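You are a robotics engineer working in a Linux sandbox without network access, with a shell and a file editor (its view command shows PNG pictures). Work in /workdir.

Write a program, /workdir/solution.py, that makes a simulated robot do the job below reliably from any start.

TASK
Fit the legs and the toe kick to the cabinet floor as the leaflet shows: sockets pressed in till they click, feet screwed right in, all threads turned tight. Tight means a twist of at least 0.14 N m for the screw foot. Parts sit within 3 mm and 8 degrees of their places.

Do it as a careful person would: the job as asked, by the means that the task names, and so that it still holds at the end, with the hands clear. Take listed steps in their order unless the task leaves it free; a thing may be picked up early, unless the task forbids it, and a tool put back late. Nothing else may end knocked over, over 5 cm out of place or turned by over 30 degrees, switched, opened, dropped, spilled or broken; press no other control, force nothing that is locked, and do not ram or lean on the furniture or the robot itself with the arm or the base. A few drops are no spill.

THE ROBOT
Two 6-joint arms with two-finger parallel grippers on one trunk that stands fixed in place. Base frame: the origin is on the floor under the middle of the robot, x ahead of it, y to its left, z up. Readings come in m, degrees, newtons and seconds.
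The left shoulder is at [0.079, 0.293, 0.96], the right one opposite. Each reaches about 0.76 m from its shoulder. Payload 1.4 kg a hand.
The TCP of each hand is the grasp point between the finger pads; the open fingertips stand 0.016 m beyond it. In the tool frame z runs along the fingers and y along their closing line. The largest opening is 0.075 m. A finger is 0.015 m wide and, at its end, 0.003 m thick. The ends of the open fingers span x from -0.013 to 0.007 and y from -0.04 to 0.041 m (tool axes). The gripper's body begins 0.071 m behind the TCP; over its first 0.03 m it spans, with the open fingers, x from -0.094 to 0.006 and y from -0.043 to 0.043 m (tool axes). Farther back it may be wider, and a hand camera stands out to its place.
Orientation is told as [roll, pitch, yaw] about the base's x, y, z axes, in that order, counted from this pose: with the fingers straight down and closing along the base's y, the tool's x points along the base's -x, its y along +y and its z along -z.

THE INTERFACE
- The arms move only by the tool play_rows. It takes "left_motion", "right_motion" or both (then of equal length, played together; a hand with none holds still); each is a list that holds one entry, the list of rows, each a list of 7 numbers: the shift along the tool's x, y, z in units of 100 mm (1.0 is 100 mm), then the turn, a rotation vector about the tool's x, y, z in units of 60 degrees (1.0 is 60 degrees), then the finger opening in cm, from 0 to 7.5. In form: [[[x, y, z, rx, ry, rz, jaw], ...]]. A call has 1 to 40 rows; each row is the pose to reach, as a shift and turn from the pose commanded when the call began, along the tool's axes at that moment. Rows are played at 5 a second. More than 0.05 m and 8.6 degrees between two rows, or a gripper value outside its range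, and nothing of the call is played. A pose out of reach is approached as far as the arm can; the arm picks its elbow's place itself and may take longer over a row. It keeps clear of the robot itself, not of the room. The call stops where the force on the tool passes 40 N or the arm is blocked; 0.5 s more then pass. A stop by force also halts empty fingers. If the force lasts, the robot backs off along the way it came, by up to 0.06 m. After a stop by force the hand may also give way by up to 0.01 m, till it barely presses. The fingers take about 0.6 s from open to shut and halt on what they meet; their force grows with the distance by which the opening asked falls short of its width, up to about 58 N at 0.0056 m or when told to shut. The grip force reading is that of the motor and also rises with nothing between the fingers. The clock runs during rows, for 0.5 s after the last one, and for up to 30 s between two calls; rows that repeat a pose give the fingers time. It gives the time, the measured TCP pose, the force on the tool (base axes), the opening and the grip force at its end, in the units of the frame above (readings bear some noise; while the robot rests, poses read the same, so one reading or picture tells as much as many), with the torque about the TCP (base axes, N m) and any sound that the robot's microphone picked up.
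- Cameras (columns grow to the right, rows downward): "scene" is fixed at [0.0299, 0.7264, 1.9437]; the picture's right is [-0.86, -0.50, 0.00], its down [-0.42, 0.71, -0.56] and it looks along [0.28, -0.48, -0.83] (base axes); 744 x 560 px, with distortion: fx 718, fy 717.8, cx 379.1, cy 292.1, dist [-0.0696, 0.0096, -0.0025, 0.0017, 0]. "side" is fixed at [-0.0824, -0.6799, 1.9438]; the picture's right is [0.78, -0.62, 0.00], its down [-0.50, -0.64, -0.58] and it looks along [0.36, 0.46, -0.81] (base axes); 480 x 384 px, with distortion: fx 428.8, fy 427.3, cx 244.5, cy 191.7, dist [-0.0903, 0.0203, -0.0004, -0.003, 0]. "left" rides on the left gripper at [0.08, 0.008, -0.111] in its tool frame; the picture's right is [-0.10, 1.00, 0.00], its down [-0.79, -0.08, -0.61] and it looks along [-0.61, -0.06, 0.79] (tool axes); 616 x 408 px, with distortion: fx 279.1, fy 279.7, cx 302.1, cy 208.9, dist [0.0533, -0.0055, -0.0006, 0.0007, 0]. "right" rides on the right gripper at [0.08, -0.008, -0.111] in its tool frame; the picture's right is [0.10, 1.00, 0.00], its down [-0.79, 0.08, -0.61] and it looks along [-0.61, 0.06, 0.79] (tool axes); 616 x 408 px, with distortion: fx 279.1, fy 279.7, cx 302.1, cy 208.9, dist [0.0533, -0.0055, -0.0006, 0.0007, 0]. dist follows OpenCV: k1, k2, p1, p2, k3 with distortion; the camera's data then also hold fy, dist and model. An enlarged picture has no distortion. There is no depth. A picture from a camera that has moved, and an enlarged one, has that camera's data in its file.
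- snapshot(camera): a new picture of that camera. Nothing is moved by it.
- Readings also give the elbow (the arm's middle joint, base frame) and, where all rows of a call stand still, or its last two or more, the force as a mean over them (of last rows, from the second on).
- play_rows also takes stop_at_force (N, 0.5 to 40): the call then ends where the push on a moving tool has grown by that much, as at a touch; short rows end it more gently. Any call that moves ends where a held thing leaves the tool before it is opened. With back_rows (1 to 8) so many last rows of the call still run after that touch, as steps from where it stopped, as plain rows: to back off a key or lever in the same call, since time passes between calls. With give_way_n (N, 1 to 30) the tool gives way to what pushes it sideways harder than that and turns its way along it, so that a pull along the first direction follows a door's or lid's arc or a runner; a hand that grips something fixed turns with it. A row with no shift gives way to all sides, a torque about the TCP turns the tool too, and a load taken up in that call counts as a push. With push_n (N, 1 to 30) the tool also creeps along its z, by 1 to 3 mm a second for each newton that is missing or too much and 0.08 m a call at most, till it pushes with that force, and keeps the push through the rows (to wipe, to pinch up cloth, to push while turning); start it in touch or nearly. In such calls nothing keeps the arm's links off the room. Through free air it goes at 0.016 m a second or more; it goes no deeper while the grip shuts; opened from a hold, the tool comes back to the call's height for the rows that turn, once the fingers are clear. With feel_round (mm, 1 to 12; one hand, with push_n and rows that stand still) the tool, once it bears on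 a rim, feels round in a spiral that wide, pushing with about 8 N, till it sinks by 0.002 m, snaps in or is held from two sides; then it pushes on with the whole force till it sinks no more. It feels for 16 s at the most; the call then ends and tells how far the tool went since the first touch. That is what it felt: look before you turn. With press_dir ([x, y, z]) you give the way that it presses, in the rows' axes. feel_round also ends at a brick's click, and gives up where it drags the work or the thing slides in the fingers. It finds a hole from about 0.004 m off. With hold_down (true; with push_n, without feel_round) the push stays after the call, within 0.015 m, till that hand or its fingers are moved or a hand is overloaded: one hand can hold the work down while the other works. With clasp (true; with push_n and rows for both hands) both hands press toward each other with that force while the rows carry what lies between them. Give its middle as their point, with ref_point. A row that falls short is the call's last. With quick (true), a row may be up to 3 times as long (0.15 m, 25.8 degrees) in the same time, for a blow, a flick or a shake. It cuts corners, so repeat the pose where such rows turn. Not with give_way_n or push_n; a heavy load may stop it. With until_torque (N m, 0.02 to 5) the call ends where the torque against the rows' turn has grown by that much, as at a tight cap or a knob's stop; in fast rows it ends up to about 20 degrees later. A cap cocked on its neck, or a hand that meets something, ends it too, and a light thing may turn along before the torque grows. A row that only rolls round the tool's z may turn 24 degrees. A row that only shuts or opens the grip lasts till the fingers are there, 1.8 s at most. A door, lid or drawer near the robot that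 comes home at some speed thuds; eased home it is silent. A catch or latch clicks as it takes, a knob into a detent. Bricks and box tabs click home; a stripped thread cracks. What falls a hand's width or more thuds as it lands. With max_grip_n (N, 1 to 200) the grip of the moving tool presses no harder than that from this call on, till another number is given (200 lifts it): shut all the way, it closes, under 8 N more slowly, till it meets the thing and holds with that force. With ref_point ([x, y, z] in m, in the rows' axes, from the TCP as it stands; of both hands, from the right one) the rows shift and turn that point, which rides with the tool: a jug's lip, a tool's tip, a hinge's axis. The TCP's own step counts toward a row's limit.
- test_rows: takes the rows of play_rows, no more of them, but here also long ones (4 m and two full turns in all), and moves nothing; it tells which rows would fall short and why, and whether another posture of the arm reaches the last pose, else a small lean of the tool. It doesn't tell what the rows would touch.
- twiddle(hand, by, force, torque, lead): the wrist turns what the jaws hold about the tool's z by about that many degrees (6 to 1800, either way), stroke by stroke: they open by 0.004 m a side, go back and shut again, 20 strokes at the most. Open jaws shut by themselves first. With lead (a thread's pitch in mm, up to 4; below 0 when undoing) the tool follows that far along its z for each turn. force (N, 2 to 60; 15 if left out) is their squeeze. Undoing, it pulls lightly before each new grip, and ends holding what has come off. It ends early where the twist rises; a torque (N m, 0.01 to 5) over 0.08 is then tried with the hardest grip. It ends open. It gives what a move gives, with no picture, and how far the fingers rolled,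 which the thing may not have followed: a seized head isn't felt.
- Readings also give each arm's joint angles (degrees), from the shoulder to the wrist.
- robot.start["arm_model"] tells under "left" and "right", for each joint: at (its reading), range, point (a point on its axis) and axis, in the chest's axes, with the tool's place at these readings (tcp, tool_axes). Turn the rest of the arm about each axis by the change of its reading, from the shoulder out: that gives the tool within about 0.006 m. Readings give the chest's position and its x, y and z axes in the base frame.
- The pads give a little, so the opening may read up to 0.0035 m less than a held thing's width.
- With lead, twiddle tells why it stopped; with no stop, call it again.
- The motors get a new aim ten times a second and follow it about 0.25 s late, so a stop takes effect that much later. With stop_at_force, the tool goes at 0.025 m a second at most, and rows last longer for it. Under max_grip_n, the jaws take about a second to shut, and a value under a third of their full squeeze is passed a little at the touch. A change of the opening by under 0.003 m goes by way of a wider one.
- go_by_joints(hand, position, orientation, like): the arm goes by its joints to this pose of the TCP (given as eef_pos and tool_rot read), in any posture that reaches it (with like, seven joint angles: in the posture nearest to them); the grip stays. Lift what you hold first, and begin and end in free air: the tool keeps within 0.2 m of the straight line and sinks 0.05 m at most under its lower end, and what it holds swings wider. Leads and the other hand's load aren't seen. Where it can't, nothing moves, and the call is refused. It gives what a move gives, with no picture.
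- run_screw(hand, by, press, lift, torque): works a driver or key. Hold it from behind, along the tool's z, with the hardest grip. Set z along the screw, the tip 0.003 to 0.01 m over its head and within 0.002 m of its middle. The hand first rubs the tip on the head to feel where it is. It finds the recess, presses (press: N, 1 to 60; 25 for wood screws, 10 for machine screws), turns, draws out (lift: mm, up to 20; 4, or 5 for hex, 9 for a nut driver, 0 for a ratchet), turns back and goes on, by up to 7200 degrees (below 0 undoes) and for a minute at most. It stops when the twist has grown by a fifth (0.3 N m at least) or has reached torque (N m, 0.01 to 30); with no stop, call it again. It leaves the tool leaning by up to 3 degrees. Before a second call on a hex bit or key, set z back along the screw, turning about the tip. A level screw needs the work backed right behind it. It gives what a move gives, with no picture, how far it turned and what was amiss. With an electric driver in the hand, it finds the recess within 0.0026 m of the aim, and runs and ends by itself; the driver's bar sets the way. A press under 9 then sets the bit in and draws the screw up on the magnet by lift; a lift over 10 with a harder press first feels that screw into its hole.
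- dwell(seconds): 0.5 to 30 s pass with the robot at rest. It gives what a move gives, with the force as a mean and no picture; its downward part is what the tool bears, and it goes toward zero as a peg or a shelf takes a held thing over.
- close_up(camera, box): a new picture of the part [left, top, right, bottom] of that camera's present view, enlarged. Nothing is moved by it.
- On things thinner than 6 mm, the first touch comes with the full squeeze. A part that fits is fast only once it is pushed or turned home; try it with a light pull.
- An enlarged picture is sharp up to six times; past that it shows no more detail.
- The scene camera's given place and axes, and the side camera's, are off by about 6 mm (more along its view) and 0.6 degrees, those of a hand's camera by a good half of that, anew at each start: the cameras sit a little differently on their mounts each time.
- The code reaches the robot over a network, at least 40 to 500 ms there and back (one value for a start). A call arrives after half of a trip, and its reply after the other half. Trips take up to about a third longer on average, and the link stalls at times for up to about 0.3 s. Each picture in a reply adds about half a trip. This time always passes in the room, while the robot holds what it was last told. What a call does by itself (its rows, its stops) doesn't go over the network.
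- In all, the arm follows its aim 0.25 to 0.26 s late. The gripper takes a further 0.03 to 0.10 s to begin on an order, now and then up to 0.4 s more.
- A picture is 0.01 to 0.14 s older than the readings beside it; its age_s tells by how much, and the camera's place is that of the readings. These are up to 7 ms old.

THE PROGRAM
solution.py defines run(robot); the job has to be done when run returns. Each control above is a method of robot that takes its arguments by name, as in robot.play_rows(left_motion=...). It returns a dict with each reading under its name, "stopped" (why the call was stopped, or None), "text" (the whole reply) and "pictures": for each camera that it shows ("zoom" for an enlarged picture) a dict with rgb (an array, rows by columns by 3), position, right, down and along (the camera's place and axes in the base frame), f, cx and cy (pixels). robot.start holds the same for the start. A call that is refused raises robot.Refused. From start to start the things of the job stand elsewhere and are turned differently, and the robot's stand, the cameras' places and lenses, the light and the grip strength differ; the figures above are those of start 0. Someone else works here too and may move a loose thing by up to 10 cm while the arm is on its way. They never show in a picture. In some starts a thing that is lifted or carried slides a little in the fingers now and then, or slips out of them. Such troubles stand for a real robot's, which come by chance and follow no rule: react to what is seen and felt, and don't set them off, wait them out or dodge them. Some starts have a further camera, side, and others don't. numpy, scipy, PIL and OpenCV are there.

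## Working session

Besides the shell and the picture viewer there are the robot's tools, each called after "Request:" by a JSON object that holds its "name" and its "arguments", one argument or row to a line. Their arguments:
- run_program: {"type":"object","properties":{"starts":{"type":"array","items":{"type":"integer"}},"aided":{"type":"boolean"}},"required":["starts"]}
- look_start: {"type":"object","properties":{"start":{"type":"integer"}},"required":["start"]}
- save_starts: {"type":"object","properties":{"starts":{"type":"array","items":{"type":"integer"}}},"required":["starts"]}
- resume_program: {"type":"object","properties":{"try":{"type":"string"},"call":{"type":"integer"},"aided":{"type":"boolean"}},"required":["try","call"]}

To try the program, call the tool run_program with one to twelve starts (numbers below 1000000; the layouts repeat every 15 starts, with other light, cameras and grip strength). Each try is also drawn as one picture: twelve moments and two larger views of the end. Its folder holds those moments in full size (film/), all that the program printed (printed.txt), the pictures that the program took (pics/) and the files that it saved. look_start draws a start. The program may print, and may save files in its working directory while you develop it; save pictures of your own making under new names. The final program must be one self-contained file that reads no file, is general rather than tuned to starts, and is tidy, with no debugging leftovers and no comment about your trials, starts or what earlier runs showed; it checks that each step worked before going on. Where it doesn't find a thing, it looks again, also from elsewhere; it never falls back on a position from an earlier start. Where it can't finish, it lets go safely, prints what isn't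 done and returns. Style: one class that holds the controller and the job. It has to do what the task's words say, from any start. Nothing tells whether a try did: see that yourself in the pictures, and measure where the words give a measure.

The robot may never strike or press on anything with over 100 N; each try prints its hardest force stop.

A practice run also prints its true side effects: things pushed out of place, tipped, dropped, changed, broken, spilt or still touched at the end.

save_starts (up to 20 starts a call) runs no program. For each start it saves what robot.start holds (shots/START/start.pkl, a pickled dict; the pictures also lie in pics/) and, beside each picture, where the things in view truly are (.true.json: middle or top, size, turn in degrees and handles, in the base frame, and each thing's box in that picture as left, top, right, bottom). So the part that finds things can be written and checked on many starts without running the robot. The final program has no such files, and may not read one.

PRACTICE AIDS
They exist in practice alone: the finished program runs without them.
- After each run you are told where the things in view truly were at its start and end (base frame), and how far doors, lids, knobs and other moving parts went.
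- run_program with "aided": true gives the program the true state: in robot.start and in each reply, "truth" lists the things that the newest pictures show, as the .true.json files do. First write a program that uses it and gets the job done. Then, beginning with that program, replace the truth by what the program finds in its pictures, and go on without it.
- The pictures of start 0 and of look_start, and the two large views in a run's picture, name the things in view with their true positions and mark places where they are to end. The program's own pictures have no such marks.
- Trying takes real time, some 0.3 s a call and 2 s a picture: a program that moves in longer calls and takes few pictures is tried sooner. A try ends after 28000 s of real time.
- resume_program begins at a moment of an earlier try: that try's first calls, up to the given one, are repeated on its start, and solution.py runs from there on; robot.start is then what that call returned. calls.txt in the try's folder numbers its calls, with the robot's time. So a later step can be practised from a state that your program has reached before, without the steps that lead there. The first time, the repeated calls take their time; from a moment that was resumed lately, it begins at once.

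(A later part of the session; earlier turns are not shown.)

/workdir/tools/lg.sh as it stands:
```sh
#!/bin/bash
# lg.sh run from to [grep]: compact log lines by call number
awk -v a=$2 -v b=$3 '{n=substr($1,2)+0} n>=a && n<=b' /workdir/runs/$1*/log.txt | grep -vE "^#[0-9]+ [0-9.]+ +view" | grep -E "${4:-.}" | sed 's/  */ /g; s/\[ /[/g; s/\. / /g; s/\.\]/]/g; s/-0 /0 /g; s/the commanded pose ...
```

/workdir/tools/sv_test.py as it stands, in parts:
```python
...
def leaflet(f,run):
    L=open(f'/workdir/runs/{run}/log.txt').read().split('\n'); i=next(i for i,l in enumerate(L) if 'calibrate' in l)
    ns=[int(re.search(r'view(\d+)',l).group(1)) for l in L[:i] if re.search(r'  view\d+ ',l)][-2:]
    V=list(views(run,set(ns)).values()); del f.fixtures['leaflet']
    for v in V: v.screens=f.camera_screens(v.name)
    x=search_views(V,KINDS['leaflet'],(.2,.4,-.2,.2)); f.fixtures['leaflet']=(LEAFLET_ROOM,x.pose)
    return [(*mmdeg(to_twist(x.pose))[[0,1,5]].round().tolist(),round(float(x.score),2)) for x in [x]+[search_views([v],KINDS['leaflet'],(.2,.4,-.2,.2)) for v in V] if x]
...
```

View /tmp/a.png

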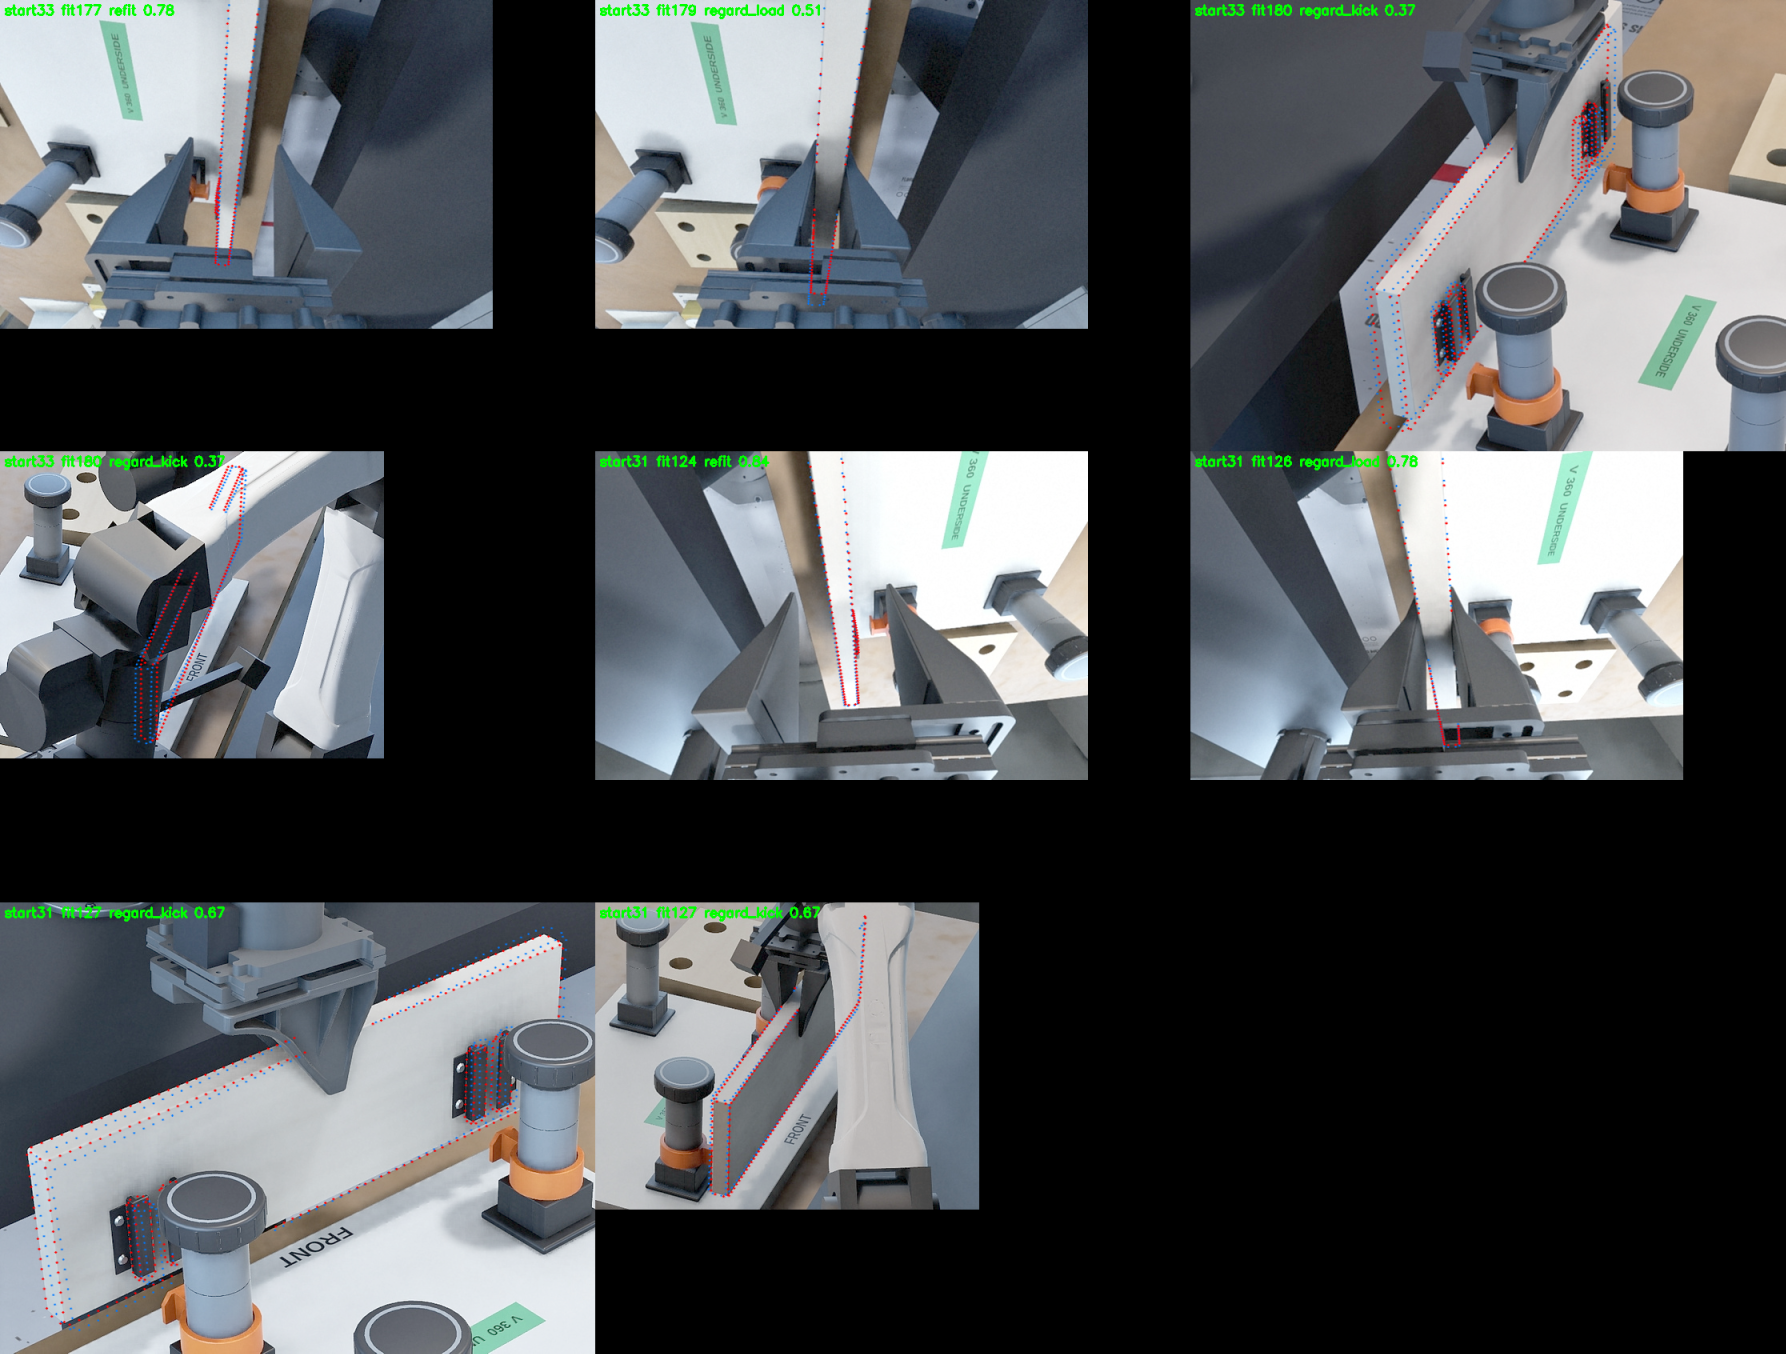

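```bash
cd /workdir; W=200 tools/lg.sh 018_start35 554 660 | grep -v follow_floor; 
```

```text
#554 860.8 fit116 refit<look_closely KICK v[104] moved [1.5 3.8 -0.7 0 0.2 0 ] at [-135.8 -0.1 17.3 0 0.2 -0.1] score 0.84 n 98
#554 860.8 STEP the toe kick real 1624 cpu 81
#555 866.2 r travel<park 23 tcp [-236.2 -416.8 248.8] off [1.3 0.3 -2.4 0.3 0.1 0.3] F [2 -2.4 0.2] T [-0.05 -0.01 -0.06] gap 35.8 0.0
#561 866.2 fit118 see_tabs<hang_kick CLIP v[107, 108, 109, 110] moved [1.6 -0.3 -0.1 0 0 0.7] at [-74.8 120.1 45.9 0 0 1.4] score 0.60 n 251
#561 866.2 fit119 see_tabs<hang_kick CLIP v[107, 108, 109, 110] moved [1.4 0.6 0 0 0 0.1] at [-74.7 -120.2 46 0 0 0.4] score 0.66 n 224
#562 872.7 l travel<take_kick 23 tcp [-144.6 2.8 152.9] off [-1.2 0 2.6 0 -0.2 0.2] F [-0.4 -1 1.1] T [0.01 0 0.01] gap 55.0 0.0
#563 872.7 fit120 refit<look_closely KICK v[111] moved [0.1 -2.6 -1 0 -0.1 0.2] at [-135.7 -2.8 16.3 0 0.2 0.1] score 0.81 n 115
#563 872.7 GRASP left toe kick [-136 -3 66] pitch 0 joints [-64 46 69 65 1 28]
#564 873.9 l move<close_on 2 tcp [-143.8 1.4 135.6] off [-0.3 1.2 -0.2 0.5 0.2 -0.1] F [-3.4 4.8 -0.8] T [0.02 0 0.03] gap 55.0 0.0
#565 875.4 l move<close_on 5 tcp [-143.1 0.7 103.8] off [0.4 0.4 -0.5 -0.1 -0.1 0 ] F [-1.2 0.2 0.6] T [0.04 -0.01 0.01] gap 55.0 0.1
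#566 876.6 l set_gap<close_on 1 tcp [-143.5 1 102.5] off [0 0.8 -1.8 -0.1 0 -0.1] F [0.7 -1.5 -0.4] T [-0.12 -0.03 -0.09] gap 15.8 58.2
#567 878.8 l move<take_kick 6 load [-135.7 -4.6 56.9] off [-0.9 -0.1 -0.3 0.1 0.1 -0.1] F [0.4 -1.1 0.4] T [0 -0.01 -0.01] gap 0.0 44.6 !! stopped in row 6 (left hand): the held thing left the tool;  
#567 878.8 TROUBLE in next_step RuntimeError('the left arm was stopped: stopped in row 6 (left hand): the held thing left the tool; ') ['next_step:2104', 'next_step:2013', 'hang_kick:1929', 'take_kick
#568 879.6 l let_go<work 1 tcp [-143.4 -0.5 145.1] off [-0.8 0 -0.1 0.2 0 -0.1] F [0.1 -0.2 0.7] T [0.03 0.01 0.05] gap 0.0 44.0
#569 880.5 l set_gap<let_go 1 tcp [-143.4 -0.9 145.1] off [-0.7 -0.3 -0.1 0 0 -0.1] F [-0.9 0.3 0.1] T [0.02 -0.02 0.01] gap 18.1 0.0
#570 881.9 l let_go<work 4 tcp [-143.7 -1 177.3] off [-0.8 0.2 -2.7 0.1 0.1 -0.2] F [-0.4 -0.1 -0.5] T [-0.03 -0.01 -0.03] gap 18.1 0.0
#571 886.9 l travel<park 22 tcp [-237 561.3 252.4] off [0.3 0.4 1.6 0.1 0.2 -0.7] F [1.3 0.4 0.4] T [0 0.02 -0.02] gap 18.1 0.0
#572 887.7 l renew_order<survey 0 tcp [-237.2 561.1 251.4] off [0.1 0.2 0.6 -0.1 0.4 -0.2] F [-1.9 -2 -2.3] T [0 -0.1 -0.02] gap 18.1 0.0
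#573 888.5 r renew_order<survey 0 tcp [-236.7 -416.7 250.2] off [0.8 0.4 -1.1 0.3 0.1 0.2] F [0.2 0.2 -0.3] T [0.02 -0.02 0.02] gap 35.8 0.1
#581 888.5 SURVEY [('holder', 26, 311, 11, 0), ('holder', 17, -297, 12, 0), ('toe kick', -139, 5, 67, 1)] fitted [('socket', 1), ('socket', 0), ('socket', 2), ('socket', 3), ('tube', 0), ('tube', 1), 
#581 888.5 STEP the toe kick real 1687 cpu 92
#587 888.5 fit122 see_tabs<hang_kick CLIP v[122, 123, 124, 125] moved [0 0 0 0 0 0] at [-74.8 120.1 45.9 0 0 1.4] score 0.61 n 251
#587 888.5 fit123 see_tabs<hang_kick CLIP v[122, 123, 124, 125] moved [0 0 0 0 0 0.1] at [-74.6 -120.2 45.9 0 0 0.4] score 0.66 n 224
#588 905.6 l travel<take_kick 23 tcp [-146 8.4 154.1] off [0.8 0.3 4.7 -0.2 -0.3 0.4] F [-0.7 1 0.7] T [0.05 -0.01 0.05] gap 55.0 0.0
#589 905.6 fit124 refit<look_closely KICK v[126] moved [1.6 -1 -1.6 0 -0.1 0.6] at [-138.2 4.2 15 0.3 0.6 0.3] score 0.78 n 114
#589 905.6 GRASP left toe kick [-138 4 65] pitch 5 joints [-63 40 79 57 4 28]
#590 906.8 l move<close_on 2 tcp [-144.8 6.8 133.6] off [0.5 -0.2 -0.7 0.2 0 -0.2] F [-0.6 -0.9 1.6] T [0.08 -0.02 0 ] gap 55.0 0.0
#591 908.4 l move<close_on 5 tcp [-144.5 6.3 103.6] off [0.8 -0.7 0.8 -0.4 -0.2 0.1] F [-0.6 -0.7 1.3] T [0.03 -0.04 -0.02] gap 55.0 0.0
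#592 909.5 l set_gap<close_on 1 tcp [-144.8 6.8 102.6] off [0.5 -0.2 -0.2 -0.1 -0.1 0.1] F [-1.4 2.4 0.5] T [-0.14 -0.06 -0.1 ] gap 15.8 58.0
#593 911.3 l move<take_kick 6 load [-138.2 5.2 44.7] off [0.2 0.4 -8.2 0.4 0.1 0 ] F [0.1 -0.8 -4.2] T [0 -0.05 0.03] gap 15.8 58.2
#594 912.7 l move<hang_kick 4 load [-126.4 -2.6 54.4] off [-1.5 -1.6 -1.6 -0.3 0 -0.2] F [-1.4 2.7 -3.7] T [0.02 -0.05 0.02] gap 15.8 58.2
#595 913.5 l settle<hang_kick 1 load [-125.8 -2.1 54.6] off [-0.9 -1 -1.4 -0.3 0 -0.2] F [-0.6 0.3 -3.9] T [0 -0.02 0.05] gap 15.8 58.0
#596 914.2 l settle<hang_kick 1 load [-126.7 0 56.1] off [-1.4 0.1 0.2 0.4 0.3 0 ] F [-1.5 2.2 -3.9] T [-0.03 -0.01 0.02] gap 15.8 58.5
#597 915.0 l settle<hang_kick 1 load [-125.8 -1.3 54.5] off [-0.8 -0.7 -1.4 0 0.2 0 ] F [0.5 -0.7 -3.7] T [0.02 0.01 0 ] gap 15.8 57.4
#598 915.0 fit125 regard_load<regard_kick KICK v[127] moved [-0.7 3.6 0.2 2.1 -0.2 -0.3] at [-125.5 3 54.6 2.2 -0.1 -0.3] score 0.73 n 74
#600 915.0 fit126 regard_kick<hang_kick KICK v[128, 129] moved [0.4 -3 0.3 -1.1 0 0.4] at [-125.2 0 54.9 1.1 -0.1 0.1] score 0.53 n 480
#601 916.5 l move<hang_kick 2 load [-126.1 1.6 50.7] off [-0.7 0.9 -5.2 0.9 0.3 0.2] F [0.9 -2.8 -3.5] T [0.05 -0.01 0.04] gap 15.8 57.8
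#602 917.3 l settle<hang_kick 1 load [-125.2 -0.5 54.7] off [-0.4 0.1 -1.3 0.1 0 -0.2] F [1.2 -3 -2.8] T [0.04 0.01 -0.01] gap 15.8 57.8
#603 918.1 l settle<hang_kick 1 load [-125.3 -0.4 54.7] off [-0.5 0.1 -1.3 0.1 0 -0.2] F [0.6 -0.8 -4.9] T [-0.01 0.04 0 ] gap 15.8 58.3
#604 918.9 l settle<hang_kick 1 load [-125.5 -2.3 57.4] off [-0.7 -0.9 1.3 -0.5 0 -0.1] F [4.2 -9.2 -3.2] T [0.14 -0.02 -0.03] gap 15.8 57.9
#605 920.7 l slide_kick<hang_kick 6 load [-112.8 -1.8 63.2] off [-1.5 0.2 7.1 -0.9 -0.3 0.3] F [-1.5 2 -4.2] T [0.04 -0.05 0.03] gap 15.8 58.1
#606 922.0 l slide_kick<hang_kick 4 load [-110.7 -1.8 62.4] off [-10.8 1 4.7 -0.2 2 0.3] F [-1.8 0 -3.1] T [0.06 0.12 0.14] gap 15.8 58.4
#607 924.2 l slide_kick<hang_kick 8 load [-110.6 -3.5 54.7] off [-9.4 -1.8 16.7 -1.2 1.5 0.3] F [-1.6 -0.9 0.9] T [-0.28 0.12 0.1 ] gap 15.8 57.8
#608 925.8 l slide_kick<hang_kick 5 load [-112.4 -2.3 61.6] off [-0.8 -0.4 5.5 -0.8 -0.1 0.2] F [1.1 -3.4 -3.2] T [0.01 -0.03 0 ] gap 15.8 57.8
#608 925.8 RESULT slide_kick False
#609 926.8 l move<hang_kick 2 load [-123.4 1.7 57.5] off [1.8 0.8 1.5 -0.3 0.3 0.2] F [3.3 -3 -3.6] T [0.06 0.04 -0.04] gap 15.8 57.5
#610 927.5 l settle<hang_kick 1 load [-124.3 1.8 57.1] off [0.7 0.7 1.1 -0.1 0.1 0 ] F [0.8 -0.7 -4 ] T [0.04 -0.01 -0.03] gap 15.8 57.5
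#611 928.3 l settle<hang_kick 1 load [-124.3 1.3 57.3] off [0.7 0.2 1.3 -0.2 0.2 0 ] F [-1.3 1.9 -4.4] T [-0.01 0.03 -0.04] gap 15.8 57.5
#612 929.1 l settle<hang_kick 1 load [-123.3 1.3 57 ] off [1.4 0.3 1 -0.2 -0.1 0.1] F [-1.5 3.4 -4.7] T [-0.03 0.04 -0.02] gap 15.8 57.9
#613 930.0 l move<hang_kick 2 load [-123.5 1.3 57.2] off [1.2 0.2 1.1 -0.2 -0.1 0.1] F [0.3 -1.7 -3.4] T [0 0.01 -0.01] gap 15.8 57.9
#614 930.8 l settle<hang_kick 1 load [-123.4 0.6 56.8] off [1.3 -0.2 0.8 -0.3 -0.1 0.1] F [1.5 -2 -2.7] T [0.07 0.08 -0.02] gap 15.8 58.4
#615 931.6 l settle<hang_kick 1 load [-122.9 1.2 57.3] off [1.1 -0.1 1.2 0 -0.5 -0.1] F [3 -3.6 -2.6] T [0.03 0.08 -0.04] gap 15.8 57.7
#616 932.4 l settle<hang_kick 1 load [-123.4 1.2 57 ] off [0.7 -0.2 1 0 -0.5 0.2] F [-0.3 0.3 -3.6] T [0 0.01 -0.02] gap 15.8 57.7
#617 934.1 l slide_kick<hang_kick 6 load [-113 -0.6 57.9] off [-2.1 -1.7 1.8 -0.2 -0.6 0.1] F [-1.6 2.9 -3.9] T [0 -0.03 0.03] gap 15.8 58.1
#618 935.5 l slide_kick<hang_kick 4 load [-111.2 0 58.1] off [-11.2 0.1 0.4 0.3 2 0.1] F [-0.5 -0.6 -2.9] T [0.03 0.09 0.01] gap 15.8 58.1
#619 937.6 l slide_kick<hang_kick 8 load [-110.9 0.7 43.9] off [-9.5 -1.4 6 0 1.7 0.1] F [-1 -0.1 -1.8] T [0.15 0.1 0.05] gap 15.8 58.3
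#620 939.8 l slide_kick<hang_kick 8 load [-110.4 0.2 18.4] off [-8.9 -1.9 8.4 -0.1 1.6 0.1] F [0.4 -2 -0.3] T [0.46 0.19 0.02] gap 15.8 58.2
#620 939.8 RESULT slide_kick True
#621 940.6 l release<hang_kick 1 load [-112.8 3.5 16 ] off [-2.2 2.3 -2 0.5 0.4 0.1] F [1 -1.2 -0.8] T [0.38 0.1 -0.08] gap 15.8 58.2
#622 941.6 l set_gap<release 1 tcp [-118.6 4.7 104.1] off [-0.6 0.1 -1.2 0.1 0 0.2] F [-0.7 -2.3 0.6] T [-0.01 0.04 -0.01] gap 35.8 0.2
#623 943.1 l move<release 5 tcp [-119.3 4.5 164.2] off [-1.3 -0.1 -6 0.4 0.1 0.2] F [-0.5 1.1 -1.8] T [-0.03 0.02 0 ] gap 35.8 0.0
#624 948.1 l travel<park 22 tcp [-235.2 561.1 250.6] off [2.2 0.2 -0.2 -0.1 0 -0.5] F [0.5 0.5 -0.3] T [0 0 -0.01] gap 35.8 0.0
#628 948.1 fit128 hang_kick KICK v[132, 133] moved [-2.8 3.3 -0.8 0 0.3 0 ] at [-113.2 3.5 17.2 0 0.3 0 ] score 0.58 n 481
```

```bash
cd /workdir; W=200 tools/lg.sh 018_start36 621 700 | grep -v follow_floor | cut -c1-190 | awk 'NR<12 || !/settle/'; W=200 tools/lg.sh 018_start42 708 729 | grep -v follow_floor
```

```text
#621 1120.8 fit124 see_foot<screw FOOT v[113] moved [-0.5 -0.7 -2.2 -0.5 0.5 0 ] at [-74.9 -120.1 93.8 -0.5 0.5 0 ] score 0.87 n 184
#621 1120.8 fit125 see_foot<screw FOOT v[113] moved [-0.6 -0.8 -9.6 -0.6 0.5 0 ] at [-75 -120.1 93.9 -0.6 0.5 0 ] score 0.87 n 184
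#621 1120.8 fit126 see_foot<screw FOOT v[113] moved [-2.1 -4.2 -6.3 -0.2 -0.3 0 ] at [-76.5 -123.5 104.7 -0.2 -0.3 0 ] score 0.41 n 184
#621 1120.8 STEP the toe kick real 1985 cpu 81
#622 1125.2 r travel<park 15 tcp [-232.2 -514.8 255.1] off [2.3 -1.5 4 -0.3 -0.2 0.1] F [1.2 -1.1 -0.4] T [-0.06 -0.01 0.05] gap 75.0 0.1
#628 1125.2 fit128 see_tabs<hang_kick CLIP v[116, 117, 118, 119] moved [1.8 -1 0 0 0 -0.7] at [-74.5 119.7 46 0 0 -1.2] score 0.85 n 257
#628 1125.2 fit129 see_tabs<hang_kick CLIP v[116, 117, 118, 119] moved [1.3 1.5 0 0 0 0.8] at [-75 -120.1 46 0 0 1.3] score 0.70 n 230
#629 1133.8 r travel<take_kick 23 tcp [-136.9 -3.1 151.8] off [2.3 1.2 3.5 0.3 -0.2 -0.5] F [0.2 -1 -0.4] T [0.01 -0.02 0 ] gap 55.0 0.1
#630 1133.8 fit130 refit<look_closely KICK v[120] moved [0 -3.1 -2.2 -0.1 -0.2 -0.4] at [-131.5 -4.4 13.1 -0.1 -0.1 0 ] score 0.74 n 145
#630 1133.8 GRASP right toe kick [-132 -4 63] pitch 0 joints [62 36 88 55 0 -25]
#631 1135.6 r move<close_on 2 tcp [-139.6 -7.9 132.2] off [0 -0.7 -0.3 -0.2 0.1 0 ] F [0 0.5 1.5] T [-0.05 0.08 -0.05] gap 55.0 0.0
#632 1137.4 r move<close_on 5 tcp [-139.3 -7.3 103.3] off [0.3 0 2.2 0.5 -0.2 0 ] F [-0.9 -0.5 0.6] T [-0.04 0.03 -0.03] gap 55.0 0.1
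#635 1140.7 r set_gap<close_on 1 tcp [-139.1 -6.9 100.2] off [0.5 0.4 -0.9 0.1 0.1 0.1] F [0.7 0.6 0.9] T [0.1 -0.01 -0.03] gap 15.8 50.1
#636 1142.7 r move<take_kick 6 load [-131.8 -6.2 44.8] off [0.1 -0.7 -6.2 -0.7 0.3 0.1] F [0.5 -0.7 -4.2] T [0.02 -0.01 0.01] gap 15.8 50.1
#637 1143.9 r move<hang_kick 2 load [-125.2 3.3 57 ] off [-0.9 3 1 0.3 -0.4 0.3] F [-0.5 -0.8 -4.3] T [0.03 0.01 0 ] gap 15.8 50.4
#639 1144.9 fit131 regard_load<regard_kick KICK v[121] moved [-0.3 -1.7 -0.8 -1 -0.2 0.2] at [-125.9 -1.8 54.7 -1 -0.2 0.4] score 0.72 n 66
#641 1144.9 fit132 regard_kick<hang_kick KICK v[122, 123] moved [-0.6 5.2 4.7 0.9 1 0.3] at [-126.5 3.3 59.4 0 0.8 0.7] score 0.62 n 464
#642 1147.6 r move<hang_kick 2 load [-128.9 -3.5 51.7] off [-2.4 -2 -4.1 -0.9 1.1 0.3] F [-1.6 -1.4 -3.9] T [0.04 0 -0.01] gap 15.8 50.3
#646 1152.5 r slide_kick<hang_kick 6 load [-113 2.3 60.4] off [-1.6 1.5 4.3 0.7 -0.3 0 ] F [-1.6 -1 -4.4] T [0.05 0.02 0 ] gap 15.8 50.4
#647 1154.1 r slide_kick<hang_kick 4 load [-109.8 1.9 60.8] off [-9.5 -0.5 3.2 0.2 1.6 -0.2] F [-2.6 0.1 -3.9] T [-0.02 0.14 -0.12] gap 15.8 49.7
#648 1156.5 r slide_kick<hang_kick 8 load [-109.5 3.3 55.2] off [-8.2 1.1 16.5 0.8 1.1 -0.3] F [-1.1 3.1 3.1] T [0.25 0.09 0.03] gap 15.8 49.7
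#649 1158.3 r slide_kick<hang_kick 5 load [-111.6 0.6 57.9] off [-0.6 0.2 1.7 0.5 -0.5 -0.3] F [-0.7 -0.8 -3.3] T [0.01 -0.02 -0.02] gap 15.8 50.2
#649 1158.3 RESULT slide_kick False
#650 1159.5 r move<hang_kick 2 load [-124.5 0.2 56.5] off [0 -1.5 0.5 0 -0.2 -0.3] F [1.2 1.8 -3.3] T [-0.02 0.02 -0.02] gap 15.8 50.0
#654 1163.6 r move<hang_kick 2 load [-122.7 3.6 57.6] off [1.7 1.4 1.5 0.3 -0.3 0.1] F [-0.8 -0.3 -3.5] T [0.01 0 0.01] gap 15.8 50.2
#657 1167.7 r slide_kick<hang_kick 6 load [-113.8 3.7 57.3] off [-2.2 1.6 1.3 0.2 -0.1 -0.1] F [-1.8 -1.4 -3.9] T [0.04 0.01 -0.01] gap 15.8 49.9
#658 1169.3 r slide_kick<hang_kick 4 load [-110.9 4.1 57.7] off [-10.1 0.3 0.2 -0.2 1.9 0.2] F [-3.4 -3.5 -5.5] T [-0.01 0.02 -0.05] gap 15.8 50.4
#659 1171.7 r slide_kick<hang_kick 8 load [-111 4.2 50.2] off [-9.2 0.9 11.7 0.1 1.4 0.1] F [-1.1 1.2 0.7] T [-0.35 0.1 -0.03] gap 15.8 49.4
#660 1173.5 r slide_kick<hang_kick 5 load [-112.6 4.3 56.4] off [-0.9 2.3 0.4 0.1 -0.1 0.1] F [1.2 1.7 -3.5] T [0.02 -0.02 -0.01] gap 15.8 50.4
#660 1173.5 RESULT slide_kick False
#661 1175.1 r move<hang_kick 4 load [-125.2 -2.5 54.3] off [0.1 0.6 -1.6 -0.6 0.3 0 ] F [0.9 2.2 -2.9] T [-0.06 0.05 0.01] gap 15.8 50.2
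#664 1178.3 r move<hang_kick 2 load [-124.7 -2.4 55.7] off [0 -0.4 -0.4 0.2 -0.1 0 ] F [0.8 2 -4.2] T [-0.05 -0.03 0.01] gap 15.8 50.5
#665 1180.2 r slide_kick<hang_kick 6 load [-112.5 0.7 59.2] off [-1.4 1.4 3 1 -0.5 0.2] F [-1.2 -2.3 -4.7] T [0.02 -0.06 0.05] gap 15.8 50.1
#666 1181.8 r slide_kick<hang_kick 4 load [-111 1.4 59.1] off [-10.4 0.6 1.5 0.5 1.8 0.3] F [-2.4 -1.3 -4.9] T [0.02 0.08 0 ] gap 15.8 49.9
#667 1184.2 r slide_kick<hang_kick 8 load [-111 1.1 45.1] off [-8.9 1.1 6.4 0.7 1.5 0.3] F [-1.3 0.1 -3.7] T [-0.03 0.11 0.03] gap 15.8 50.2
#668 1186.6 r slide_kick<hang_kick 8 load [-110.6 1.2 20 ] off [-8.5 1.2 9.3 0.8 1.4 0.3] F [0.1 2.2 -0.7] T [-0.23 0.13 -0.02] gap 15.8 49.5
#668 1186.6 RESULT slide_kick True
#669 1187.6 r release<hang_kick 1 load [-113.4 -1.2 18.1] off [-2.4 -1.4 -1.3 -0.3 0.5 0.1] F [0.8 1.9 -1.7] T [-0.27 0.08 0.05] gap 15.8 50.2
#670 1188.8 r set_gap<release 1 tcp [-121.7 -8.4 102.1] off [-2.2 -1.4 -1.2 -0.3 0.4 0.1] F [1 1.3 0.1] T [-0.04 0.02 -0.04] gap 35.8 0.1
#671 1190.6 r move<release 5 tcp [-121.2 -6.7 166.5] off [-1.7 0.3 -1.8 0.3 0.1 0.1] F [-0.9 -1.7 -0.7] T [0.05 -0.01 0.01] gap 35.8 0.0
#672 1195.8 r travel<park 22 tcp [-232.7 -515.2 252.6] off [1.8 -1.9 1.5 -0.4 0.1 0.6] F [-0.2 -1.1 1.2] T [-0.03 -0.03 0.05] gap 35.8 0.1
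#676 1195.8 fit142 hang_kick KICK v[126, 127] moved [-1.9 -4 -0.6 0 0.1 0 ] at [-112.5 -2.8 17.4 0 0.1 0 ] score 0.68 n 515
#708 1195.2 fit137 see_foot<screw FOOT v[123] moved [-0.5 0 -2.4 0.5 0.8 0 ] at [-73.8 119.1 93.6 0.5 0.8 0 ] score 0.84 n 186
#708 1195.2 fit138 see_foot<screw FOOT v[123] moved [-0.7 0.1 -9.7 0.6 0.9 0 ] at [-74 119.2 93.8 0.6 0.9 0 ] score 0.84 n 186
#708 1195.2 fit139 see_foot<screw FOOT v[123] moved [-2.2 1.7 -6.5 -0.7 -0.9 0 ] at [-75.5 120.9 104.5 -0.7 -0.9 0 ] score 0.36 n 186
#708 1195.2 STEP the toe kick real 2073 cpu 45
#709 1200.1 l travel<park 18 tcp [-328.3 593.4 249.1] off [1.8 -1.4 0.5 -0.5 0.3 -0.8] F [1 0.4 1.4] T [0 -0.01 0 ] gap 75.0 0.1
#710 1206.1 r travel<take_kick 22 tcp [202.2 -84.6 131.4] off [0.3 -4.6 1.2 0.2 -0.3 -0.6] F [7.3 0.8 -0.4] T [-0.03 0.08 -0.07] gap 55.0 0.1
#711 1206.1 fit140 refit<look_closely KICK v[124] moved [-3.6 1.1 2.9 -0.1 -0.2 0.4] at [209 -76.8 3 -0.2 -0.6 -16.7] score 0.81 n 109
#711 1206.1 GRASP right toe kick [209 -77 53] pitch 42 joints [8 65 46 31 -19 -66]
#712 1207.8 r move<close_on 2 tcp [196.3 -82.1 110.2] off [-1.8 -3.3 -9.4 -0.2 1.4 -0.5] F [2.8 0.1 -0.7] T [-0.03 0.05 0 ] gap 55.0 0.0
#713 1209.5 r move<close_on 5 tcp [199.3 -79.1 93 ] off [1.2 -0.3 4.9 -0.1 -0.6 -0.1] F [2.2 -0.3 1 ] T [-0.03 0.04 -0.03] gap 55.0 0.1
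#714 1210.6 r settle<close_on 1 tcp [201 -78.2 95 ] off [2.9 0.7 6.9 0.2 -0.6 0.1] F [9.6 1.6 -0.5] T [-0.03 0.12 0.02] gap 55.0 0.1
#715 1211.5 r settle<close_on 1 tcp [195.2 -79.1 81 ] off [-2.9 -0.2 -7 0 0.6 0 ] F [12.9 0.5 -0.5] T [0.01 0.13 0.08] gap 55.0 0.1
#715 1211.5 TROUBLE in next_step RuntimeError("the hand didn't get down to the toe kick") ['next_step:2104', 'next_step:2013', 'hang_kick:1923', 'stand_kick:1908', 'take_kick:1877', 'close_on:2113', '
#716 1212.5 r let_go<work 1 tcp [193.7 -78.8 78 ] off [-1.4 -0.9 -3.1 -0.1 0.4 0.1] F [2.3 0 0.6] T [0 0.04 -0.02] gap 55.0 0.1
#717 1213.7 r set_gap<let_go 1 tcp [193.6 -79 77.7] off [-1.5 -1 -3.4 -0.1 0.4 0 ] F [-1.9 -0.5 0.3] T [0.02 -0.02 -0.03] gap 73.0 0.1
#718 1215.9 r let_go<work 7 tcp [183.1 -79.4 172.4] off [-0.4 -0.9 -10.9 -0.2 0.9 0.1] F [-0.2 -0.3 -0.6] T [0.01 -0.01 0.05] gap 73.0 0.0
#719 1216.9 l renew_order<survey 0 tcp [-328.5 593.4 248.9] off [1.6 -1.5 0.3 -0.5 0.3 -0.7] F [0.6 0.4 0.9] T [-0.06 -0.01 -0.02] gap 75.0 0.0
#720 1221.9 r travel<park 21 tcp [-325.1 -368.3 249.1] off [1 -0.6 -0.5 0.1 -0.1 0.4] F [1.1 -2 1.1] T [-0.03 -0.01 0.03] gap 73.0 0.0
#721 1222.9 r renew_order<survey 0 tcp [-324.9 -368.2 249.2] off [1.1 -0.6 -0.5 0.1 -0.1 0.4] F [0.2 -0.2 0.2] T [-0.01 -0.01 0.02] gap 73.0 0.0
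#729 1222.9 SURVEY [('holder', 28, 310, 11, 0), ('toe kick', 209, -77, 53, 1), ('holder', 24, -282, 13, 0)] fitted [('socket', 1), ('socket', 0), ('socket', 3), ('socket', 2), ('tube', 0), ('tube', 2)
#729 1222.9 STEP the toe kick real 2113 cpu 47
```

```bash
cd /workdir; for r in runs/018_* runs/016_* runs/017_*; do grep -H "left the tool" $r/log.txt | grep -v TROUBLE | sed 's/  */ /g; s/runs\///; s/\/log.txt//' | cut -c1-110; done; echo; grep -h TROUBLE runs/018_*/log.txt | sed 's/.*RuntimeError//; s/) \[.*//' | sort | uniq -c | sort -rn
```

```text
018_start33:#961 1508.8 l move<hang_kick 4 load [-116.5 -12.5 58.7] off [-0.4 -0.1 -0.2 0.1 0. -0.1] F [-0.8 0
018_start35:#567 878.8 l move<take_kick 6 load [-135.7 -4.6 56.9] off [-0.9 -0.1 -0.3 0.1 0.1 -0.1] F [ 0.4 -1
016_start2:#159 253.1 r swing<spin_foot 15 tcp [ 87. 110.8 138. ] off [-1. 0.5 -0.2 -0.1 0.1 0.1] F [-4.5 -4.7

     20 ('no foot can be brought to its place'
      5 ('no clip can be brought to its place'
      3 ("the foot isn't where it was seen"
      3 ("the clip isn't seen in the hand"
      2 ("the tube isn't where it was seen"
      2 ("the fingers didn't close on the clip"
      1 ('there is no clear way for the left arm'
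      1 ('the left arm was stopped: stopped in row 6 (left hand): the held thing left the tool; the commanded pose is now the measured one'
      1 ('the left arm was stopped: stopped in row 1 (left hand): the held thing left the tool; the commanded pose is now the measured one'
      1 ("the toe kick isn't in its place"
      1 ("the toe kick doesn't go down on the tabs"
      1 ("the hand didn't get down to the toe kick"
      1 ("the clip can't be reached where it lies"
```

```bash
cd /workdir; W=200 tools/lg.sh 018_start33 940 1040 | grep -v follow_floor | cut -c1-200 | awk '!/settle/'; ls runs/018_start33/film; sed -n '955,965p' runs/018_start33/calls.txt | cut -c1-250
```

```text
#947 1489.5 SURVEY [('holder', 35, 281, 12, 0), ('holder', 49, -284, 12, 0), ('toe kick', -124, -3, 68, 0)] fitted [('socket', 1), ('socket', 0), ('socket', 2), ('socket', 3), ('tube', 0), ('tube', 1)
#947 1489.5 STEP the toe kick real 2764 cpu 171
#953 1489.5 fit200 see_tabs<hang_kick CLIP v[203, 204, 205, 206] moved [1.9 -0.9 0 0 0 1.5] at [-73.7 120.3 46 0 0 1.7] score 0.48 n 201
#953 1489.5 fit201 see_tabs<hang_kick CLIP v[203, 204, 205, 206] moved [1.7 0.4 0 0 0 3.4] at [-74.4 -120.9 46 0 0 3.4] score 0.56 n 203
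#954 1501.0 l travel<take_kick 23 tcp [-130.9 3.6 149.4] off [1.1 2 -0.8 0.1 -0.2 0.4] F [0.4 -0.4 0.1] T [0.03 0.03 0 ] gap 55.0 0.2
#955 1501.0 fit202 refit<look_closely KICK v[207] moved [1.9 0.2 -2.3 0.1 -0.2 0.3] at [-122 -2.6 15.6 -0.1 -0.1 -1 ] score 0.75 n 108
#955 1501.0 GRASP left toe kick [-122 -2 66] pitch 11 joints [-61 25 103 37 4 31]
#956 1502.4 l move<close_on 2 tcp [-129 -0.5 138.3] off [1.4 -2.2 3.9 -0.3 -0.2 -0.1] F [-0.5 0.5 0.5] T [0.03 0.01 0.02] gap 55.0 0.0
#957 1504.0 l move<close_on 5 tcp [-130.2 1.2 105.1] off [0.2 -0.4 2.2 -0.2 0.1 0 ] F [-0.2 0.9 -0.1] T [0.03 -0.03 0 ] gap 55.0 0.1
#959 1506.1 l set_gap<close_on 1 tcp [-132.6 2 103.2] off [-2.1 0.3 0.3 -0.2 0.6 -0.1] F [0.5 -0.5 1.1] T [0.02 0.09 0.02] gap 15.8 55.5
#960 1508.0 l move<take_kick 6 load [-115.7 -12.2 58.6] off [1.7 -7 4.3 -1.7 -0.2 -0.2] F [-0.1 0.9 -0.5] T [-0.06 0.06 0 ] gap 0.0 43.2
#961 1508.8 l move<hang_kick 4 load [-116.5 -12.5 58.7] off [-0.4 -0.1 -0.2 0.1 0 -0.1] F [-0.8 0.7 0.3] T [0 0.03 0.01] gap 0.0 43.5 !! stopped in row 1 (left hand): the held thing left the tool;  {}
#961 1508.8 TROUBLE in next_step RuntimeError('the left arm was stopped: stopped in row 1 (left hand): the held thing left the tool; ') ['next_step:2104', 'next_step:2013', 'hang_kick:1933', 'move:113
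#962 1509.7 l let_go<work 1 tcp [-129.1 -5.5 145.3] off [-0.3 0 -0.2 0.1 -0.1 0 ] F [0.5 1.1 0.1] T [-0.02 0.01 -0.01] gap 0.0 42.8
#963 1510.9 l set_gap<let_go 1 tcp [-129.2 -5.5 145.4] off [-0.3 0 -0.2 0.1 -0.1 0 ] F [0.8 0.1 0.2] T [0.03 -0.01 0.02] gap 18.0 0.1
#964 1512.4 l let_go<work 4 tcp [-129.8 -4.9 175.2] off [-0.9 1.3 -5 0.6 0.2 -0.1] F [0.1 -0.1 -0.2] T [-0.03 -0.01 0.01] gap 18.0 0.1
#965 1517.4 l travel<park 22 tcp [-229.4 494.7 250.3] off [2.5 2.8 1.2 0.1 -0.4 -0.5] F [1.4 0.8 0.5] T [0.01 -0.02 -0.03] gap 18.0 0.0
#966 1518.3 l renew_order<survey 0 tcp [-230.1 493.1 249.2] off [1.7 1.1 0.1 0 -0.3 -0.2] F [1.6 1.3 0.8] T [-0.01 -0.04 -0.05] gap 18.0 0.0
#967 1519.2 r renew_order<survey 0 tcp [-247.1 -481.1 251.4] off [0 0.1 -0.6 0 -0.1 0.1] F [0.8 0.1 0.2] T [-0.04 -0.03 -0.01] gap 53.7 0.0
#975 1519.2 SURVEY [('holder', 35, 281, 12, 0), ('holder', 49, -284, 12, 0), ('toe kick', -122, 15, 67, 0)] fitted [('socket', 1), ('socket', 0), ('socket', 2), ('socket', 3), ('tube', 0), ('tube', 1)
#975 1519.2 STEP the toe kick real 2812 cpu 175
#976 1528.5 l travel<take_kick 23 tcp [-128 19.4 152.2] off [1.7 1.4 2.5 -0.3 -0.1 0.4] F [-0.2 0.6 2.3] T [0.07 0.02 0 ] gap 55.0 0.1
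#977 1528.5 fit203 refit<look_closely KICK v[216] moved [-0.1 1 -2.1 0.2 0.1 0 ] at [-122.1 15.7 14.8 0.3 0.5 -0.5] score 0.77 n 112
#977 1528.5 GRASP left toe kick [-122 15 65] pitch 5 joints [-60 27 101 43 2 31]
#978 1529.8 l move<close_on 2 tcp [-129.2 18.9 134.8] off [0.5 0.2 0.6 -0.1 -0.1 0.2] F [1.2 0.5 -0.3] T [0 0.02 -0.04] gap 55.0 0.1
#979 1531.5 l move<close_on 5 tcp [-129.2 18 105.4] off [0.5 -0.8 2.7 0 0 0.1] F [0.2 -0.3 1.1] T [0.04 0.01 -0.03] gap 55.0 0.1
#981 1533.6 l set_gap<close_on 1 tcp [-131.1 18.8 102.7] off [-1.4 0 0.1 0 0.5 0 ] F [-0.9 0.6 1.7] T [-0.07 0 0.02] gap 15.8 55.9
#982 1535.6 l move<take_kick 7 load [-119 14.6 52.4] off [-0.5 -1.3 -7.9 0.1 0.4 0 ] F [0.3 0.2 -4 ] T [-0.05 0 -0.04] gap 15.8 56.5
#983 1536.8 l travel<put_kick 2 load [-129.8 -2.8 50.9] off [2.8 -1.9 2.7 -0.7 -0.9 0 ] F [2.8 -3.4 -2.6] T [0.01 0.01 -0.07] gap 15.8 55.9
#984 1536.8 fit204 regard_load<regard_kick KICK v[217] moved [-0.7 -1.6 2.3 -1 0.4 -0.2] at [-130.9 -4.4 53.1 -1.6 -0.5 -0.2] score 0.74 n 67
#986 1536.8 fit205 regard_kick<put_kick KICK v[218, 219] moved [0.1 -0.2 1 0.5 0 0.3] at [-130.8 -4.6 54.1 -1.1 -0.6 0.1] score 0.70 n 500
#987 1539.3 l move<put_kick 5 load [-135.1 -0.5 31.9] off [-0.1 -0.5 2 -0.1 0.6 0 ] F [-0.6 0.5 -2.6] T [0 0.01 -0.01] gap 15.8 55.8
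#989 1542.2 l move<put_kick 7 load [-134 -0.4 18.5] off [0.1 -0.1 1.5 -0.3 0 0 ] F [0.4 -1.3 -1.1] T [-0.03 0.03 0.04] gap 15.8 55.4
#990 1543.2 l bear<put_kick 2 load [-134.7 -0.3 17.9] off [3.8 -5.8 10.5 -1.7 -1 -0.1] F [2.5 -2.3 3.5] T [0.05 0.1 0.02] gap 15.8 55.7
#991 1544.1 l release<put_kick 1 load [-134.7 -0.2 17.5] off [0.6 0.5 0.2 -0.1 -0.1 0.1] F [1.2 -3.8 2.7] T [0.29 0.05 0.06] gap 15.8 56.1
#992 1545.1 l set_gap<release 1 tcp [-143 5.7 101.2] off [0.1 1.4 -0.5 0.1 0.1 0.1] F [-0.6 1 -0.2] T [0.03 -0.03 0.01] gap 35.7 0.2
#993 1546.8 l move<release 5 tcp [-144 7 137] off [-0.7 2.6 -9.7 1.1 0.6 0.1] F [1.3 0.4 -0.1] T [-0.03 0.03 -0.03] gap 35.7 0.0
#994 1546.8 fit206 refit<look_closely KICK v[220] moved [0 1.1 -3 0 0.2 0.1] at [-134.7 0.8 15 0 0.2 0 ] score 0.72 n 144
#994 1546.8 STEP the toe kick real 2846 cpu 175
#995 1552.4 l travel<park 23 tcp [-228.9 493.6 248.6] off [2.9 1.7 -0.5 0.1 -0.2 -0.4] F [0.3 1.7 0.8] T [0.01 -0.03 -0.02] gap 35.7 0.1
#1001 1552.4 fit216 see_tabs<hang_kick CLIP v[223, 224, 225, 226] moved [1.8 -0.8 -0.1 0 0 -2.3] at [-73.8 120.4 45.9 0 0 -2.1] score 0.38 n 258
#1001 1552.4 fit217 see_tabs<hang_kick CLIP v[223, 224, 225, 226] moved [1.7 0.4 0 0 0 3.6] at [-74.4 -120.9 46 0 0 3.6] score 0.47 n 243
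#1002 1560.2 r travel<take_kick 22 tcp [-144.2 -1.4 149.1] off [-1.8 0.4 0.8 0.3 0.1 -0.1] F [0.1 0.3 1.1] T [0.02 0.07 -0.02] gap 54.8 0.0
#1003 1560.2 fit218 refit<look_closely KICK v[227] moved [-0.2 0.7 0.7 0.1 0 -0.3] at [-134.9 1.5 15.7 0.2 0.2 -0.2] score 0.72 n 117
#1003 1560.2 GRASP right toe kick [-135 1 66] pitch 5 joints [58 34 93 61 1 -27]
#1004 1561.5 r move<close_on 2 tcp [-143.8 -1.6 135.7] off [-1.2 -0.3 0.2 -0.2 0.1 0 ] F [-1 -2 1.3] T [-0.05 0.02 -0.02] gap 54.8 0.1
#1005 1563.2 r move<close_on 5 tcp [-141.7 -1 104.6] off [0.8 0.2 0.6 -0.1 0.1 0.1] F [0 0.5 1.9] T [-0.03 0.05 -0.01] gap 54.8 0.0
#1006 1564.5 r set_gap<close_on 1 tcp [-141.6 -2.1 103.7] off [1 -0.8 -0.3 -0.2 0.2 0 ] F [-1.8 -1.6 1 ] T [0.12 -0.03 0.03] gap 15.8 55.6
#1007 1566.3 r move<take_kick 6 load [-135.2 -3.5 47.9] off [0.3 -3.9 -5.8 -0.7 0.5 0.1] F [0.4 -0.1 -4.6] T [0.03 0.02 0.05] gap 15.8 56.0
#1008 1567.3 r move<hang_kick 2 load [-126.7 -3.6 52.7] off [-0.1 -3.4 -3.3 -0.1 0.5 -0.2] F [-1.6 0 -5.6] T [0.02 -0.01 -0.02] gap 15.8 56.0
#1012 1569.9 fit219 regard_load<regard_kick KICK v[228] moved [-0.1 -4.2 0 -2.4 0 0.1] at [-125.4 -3.9 56.6 -2.3 0.1 0.1] score 0.47 n 74
#1012 1569.9 fit220 regard_load<regard_kick KICK v[228] moved [3.4 6.1 4.4 4 -1.8 -0.5] at [-121.9 6.4 61 4.1 -1.7 -0.6] score 0.63 n 67
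#1014 1569.9 fit221 regard_kick<hang_kick KICK v[229, 230] moved [-2.9 -1 -1.5 -1.6 2.4 -0.5] at [-124.8 5.4 59.5 2.5 0.6 -1.1] score 0.44 n 501
#1015 1572.3 r move<hang_kick 4 load [-123.7 2.8 56.9] off [1.4 2.2 0.8 0.4 -0.5 0.2] F [-1.5 -2.2 -4.5] T [0 0.02 -0.03] gap 15.8 55.1
#1018 1576.0 r slide_kick<hang_kick 6 load [-115.2 1.4 56.4] off [-2.5 1.1 0.3 0.3 -0.2 -0.2] F [-2.1 -0.9 -4.1] T [-0.03 -0.01 -0.02] gap 15.8 56.6
#1019 1577.5 r slide_kick<hang_kick 4 load [-112.7 3 55.4] off [-10.1 0.9 -1.5 -0.2 2.1 0.2] F [-1 -1.1 -3.9] T [0.02 0.07 0.13] gap 15.8 56.0
#1020 1579.8 r slide_kick<hang_kick 8 load [-111.4 5.1 40.5] off [-9.4 0.3 2.4 -0.4 1.9 0.7] F [-5 -3.2 -2.3] T [0 0.14 0.12] gap 15.8 55.9
#1021 1582.0 r slide_kick<hang_kick 8 load [-111.7 5 21.2] off [-9.7 0.2 11.1 -0.2 1.8 0.5] F [-2.4 -1.4 1.5] T [0.4 0.07 0.17] gap 15.8 55.2
#1021 1582.0 RESULT slide_kick True
#1022 1582.8 r release<hang_kick 1 load [-114 5.2 19.9] off [-2 -0.3 -1.2 -0.1 0.2 0.1] F [0.6 -1.4 1.1] T [0.21 0.01 0.08] gap 15.8 56.3
#1023 1583.9 r set_gap<release 1 tcp [-122.9 0.9 104.4] off [-1.7 -0.5 -1.2 0 0.3 0.2] F [-1.3 -0.9 0 ] T [0.02 0.03 0 ] gap 35.7 0.1
#1024 1585.5 r move<release 5 tcp [-122.3 1.7 163.7] off [-1.1 0.3 -6.9 -0.4 0.5 0.3] F [1.8 0.9 -0.6] T [0.05 -0.01 0 ] gap 35.7 0.1
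#1025 1590.6 r travel<park 22 tcp [-248.7 -479.2 252.2] off [-1.7 2 0.1 0.3 0.3 0.1] F [-1.4 1.3 -2.5] T [-0.03 -0.03 -0.01] gap 35.7 0.0
#1029 1590.6 fit231 hang_kick KICK v[233, 234] moved [-4.6 -2.1 0 0 0.6 1.3] at [-116.3 2.9 18 0 0.6 1.3] score 0.48 n 546
#1029 1590.6 TROUBLE in next_step RuntimeError("the toe kick isn't in its place") ['next_step:2104', 'next_step:2013', 'hang_kick:1950']
00_0s.png
01_35s.png
02_118s.png
03_171s.png
04_266s.png
05_366s.png
06_581s.png
07_800s.png
08_987s.png
09_1159s.png
10_1426s.png
11_1592s.png
955 1501.2 s close_up
956 1502.4 s play_rows
957 1504.0 s play_rows
958 1504.9 s play_rows
959 1506.1 s play_rows
960 1508.0 s play_rows
961 1508.8 s play_rows
962 1509.7 s play_rows
963 1510.9 s play_rows
964 1512.4 s play_rows
965 1517.4 s play_rows
```

```bash
cd /workdir; python3 - <<'E'
import re,glob,numpy as np
for fn in sorted(glob.glob('runs/018_*/log.txt')):
    out=[];n=0
    for l in open(fn):
        m=re.search(r'#(\d+) .*regard_load<(\w+) (\w+) v\[\d+\] moved \[([^\]]*)\].*score ([\d.]+)',l)
        if m and m.group(3)!='KICK':
            d=np.array(m.group(4).split(),float); n+=1
            lim=3.5 if m.group(2)=='fetch' else 1.5
            if np.linalg.norm(d[:3])>lim and float(m.group(5))>0.6: out.append(f'#{m.group(1)} {m.group(2)[:5]} {m.group(3)} {d.round().astype(int).tolist()}')
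    print(fn[9:16],n,*out,sep='  ')
E
```

```text
start30  177  #329 set_d FOOT [-2, -1, 1, -1, 1, 0]  #655 fetch FOOT [-4, 0, 0, 0, 1, 0]
start31  34  #124 take_ SOCKET [0, 0, -4, 0, -1, 0]
start32  39  #62 fetch SOCKET [-1, 0, -10, 0, 0, 1]  #84 fetch SOCKET [-2, -3, 1, 0, 0, 0]  #292 leave CLIP [-1, 0, 1, 0, 0, 0]
start33  60  #215 set_d TUBE [0, 1, 1, -2, -3, 0]  #412 take_ CLIP [0, 0, -2, 0, -2, 0]  #607 take_ FOOT [2, 2, -1, 1, -1, 0]
start34  36  #88 take_ SOCKET [13, 0, -1, 0, 0, -1]
start35  33  #61 fetch SOCKET [5, -10, -1, 0, 0, 1]
start36  38
start38  28  #60 take_ SOCKET [0, 0, 2, 0, -3, 0]
start39  32  #101 take_ SOCKET [1, 0, -5, 0, -3, 0]  #181 take_ TUBE [-1, -1, -2, -1, 0, 3]  #199 take_ TUBE [-2, -1, 0, -1, 1, 5]  #299 take_ FOOT [0, -1, -3, -1, 0, 0]
start41  32
start42  47  #575 fetch FOOT [4, 0, 2, 0, 0, 0]  #577 take_ FOOT [2, 3, 1, 2, -2, 0]
start43  36  #118 take_ SOCKET [0, 0, -3, 1, 0, 0]  #263 leave CLIP [-1, 0, 2, 0, 0, 0]
```

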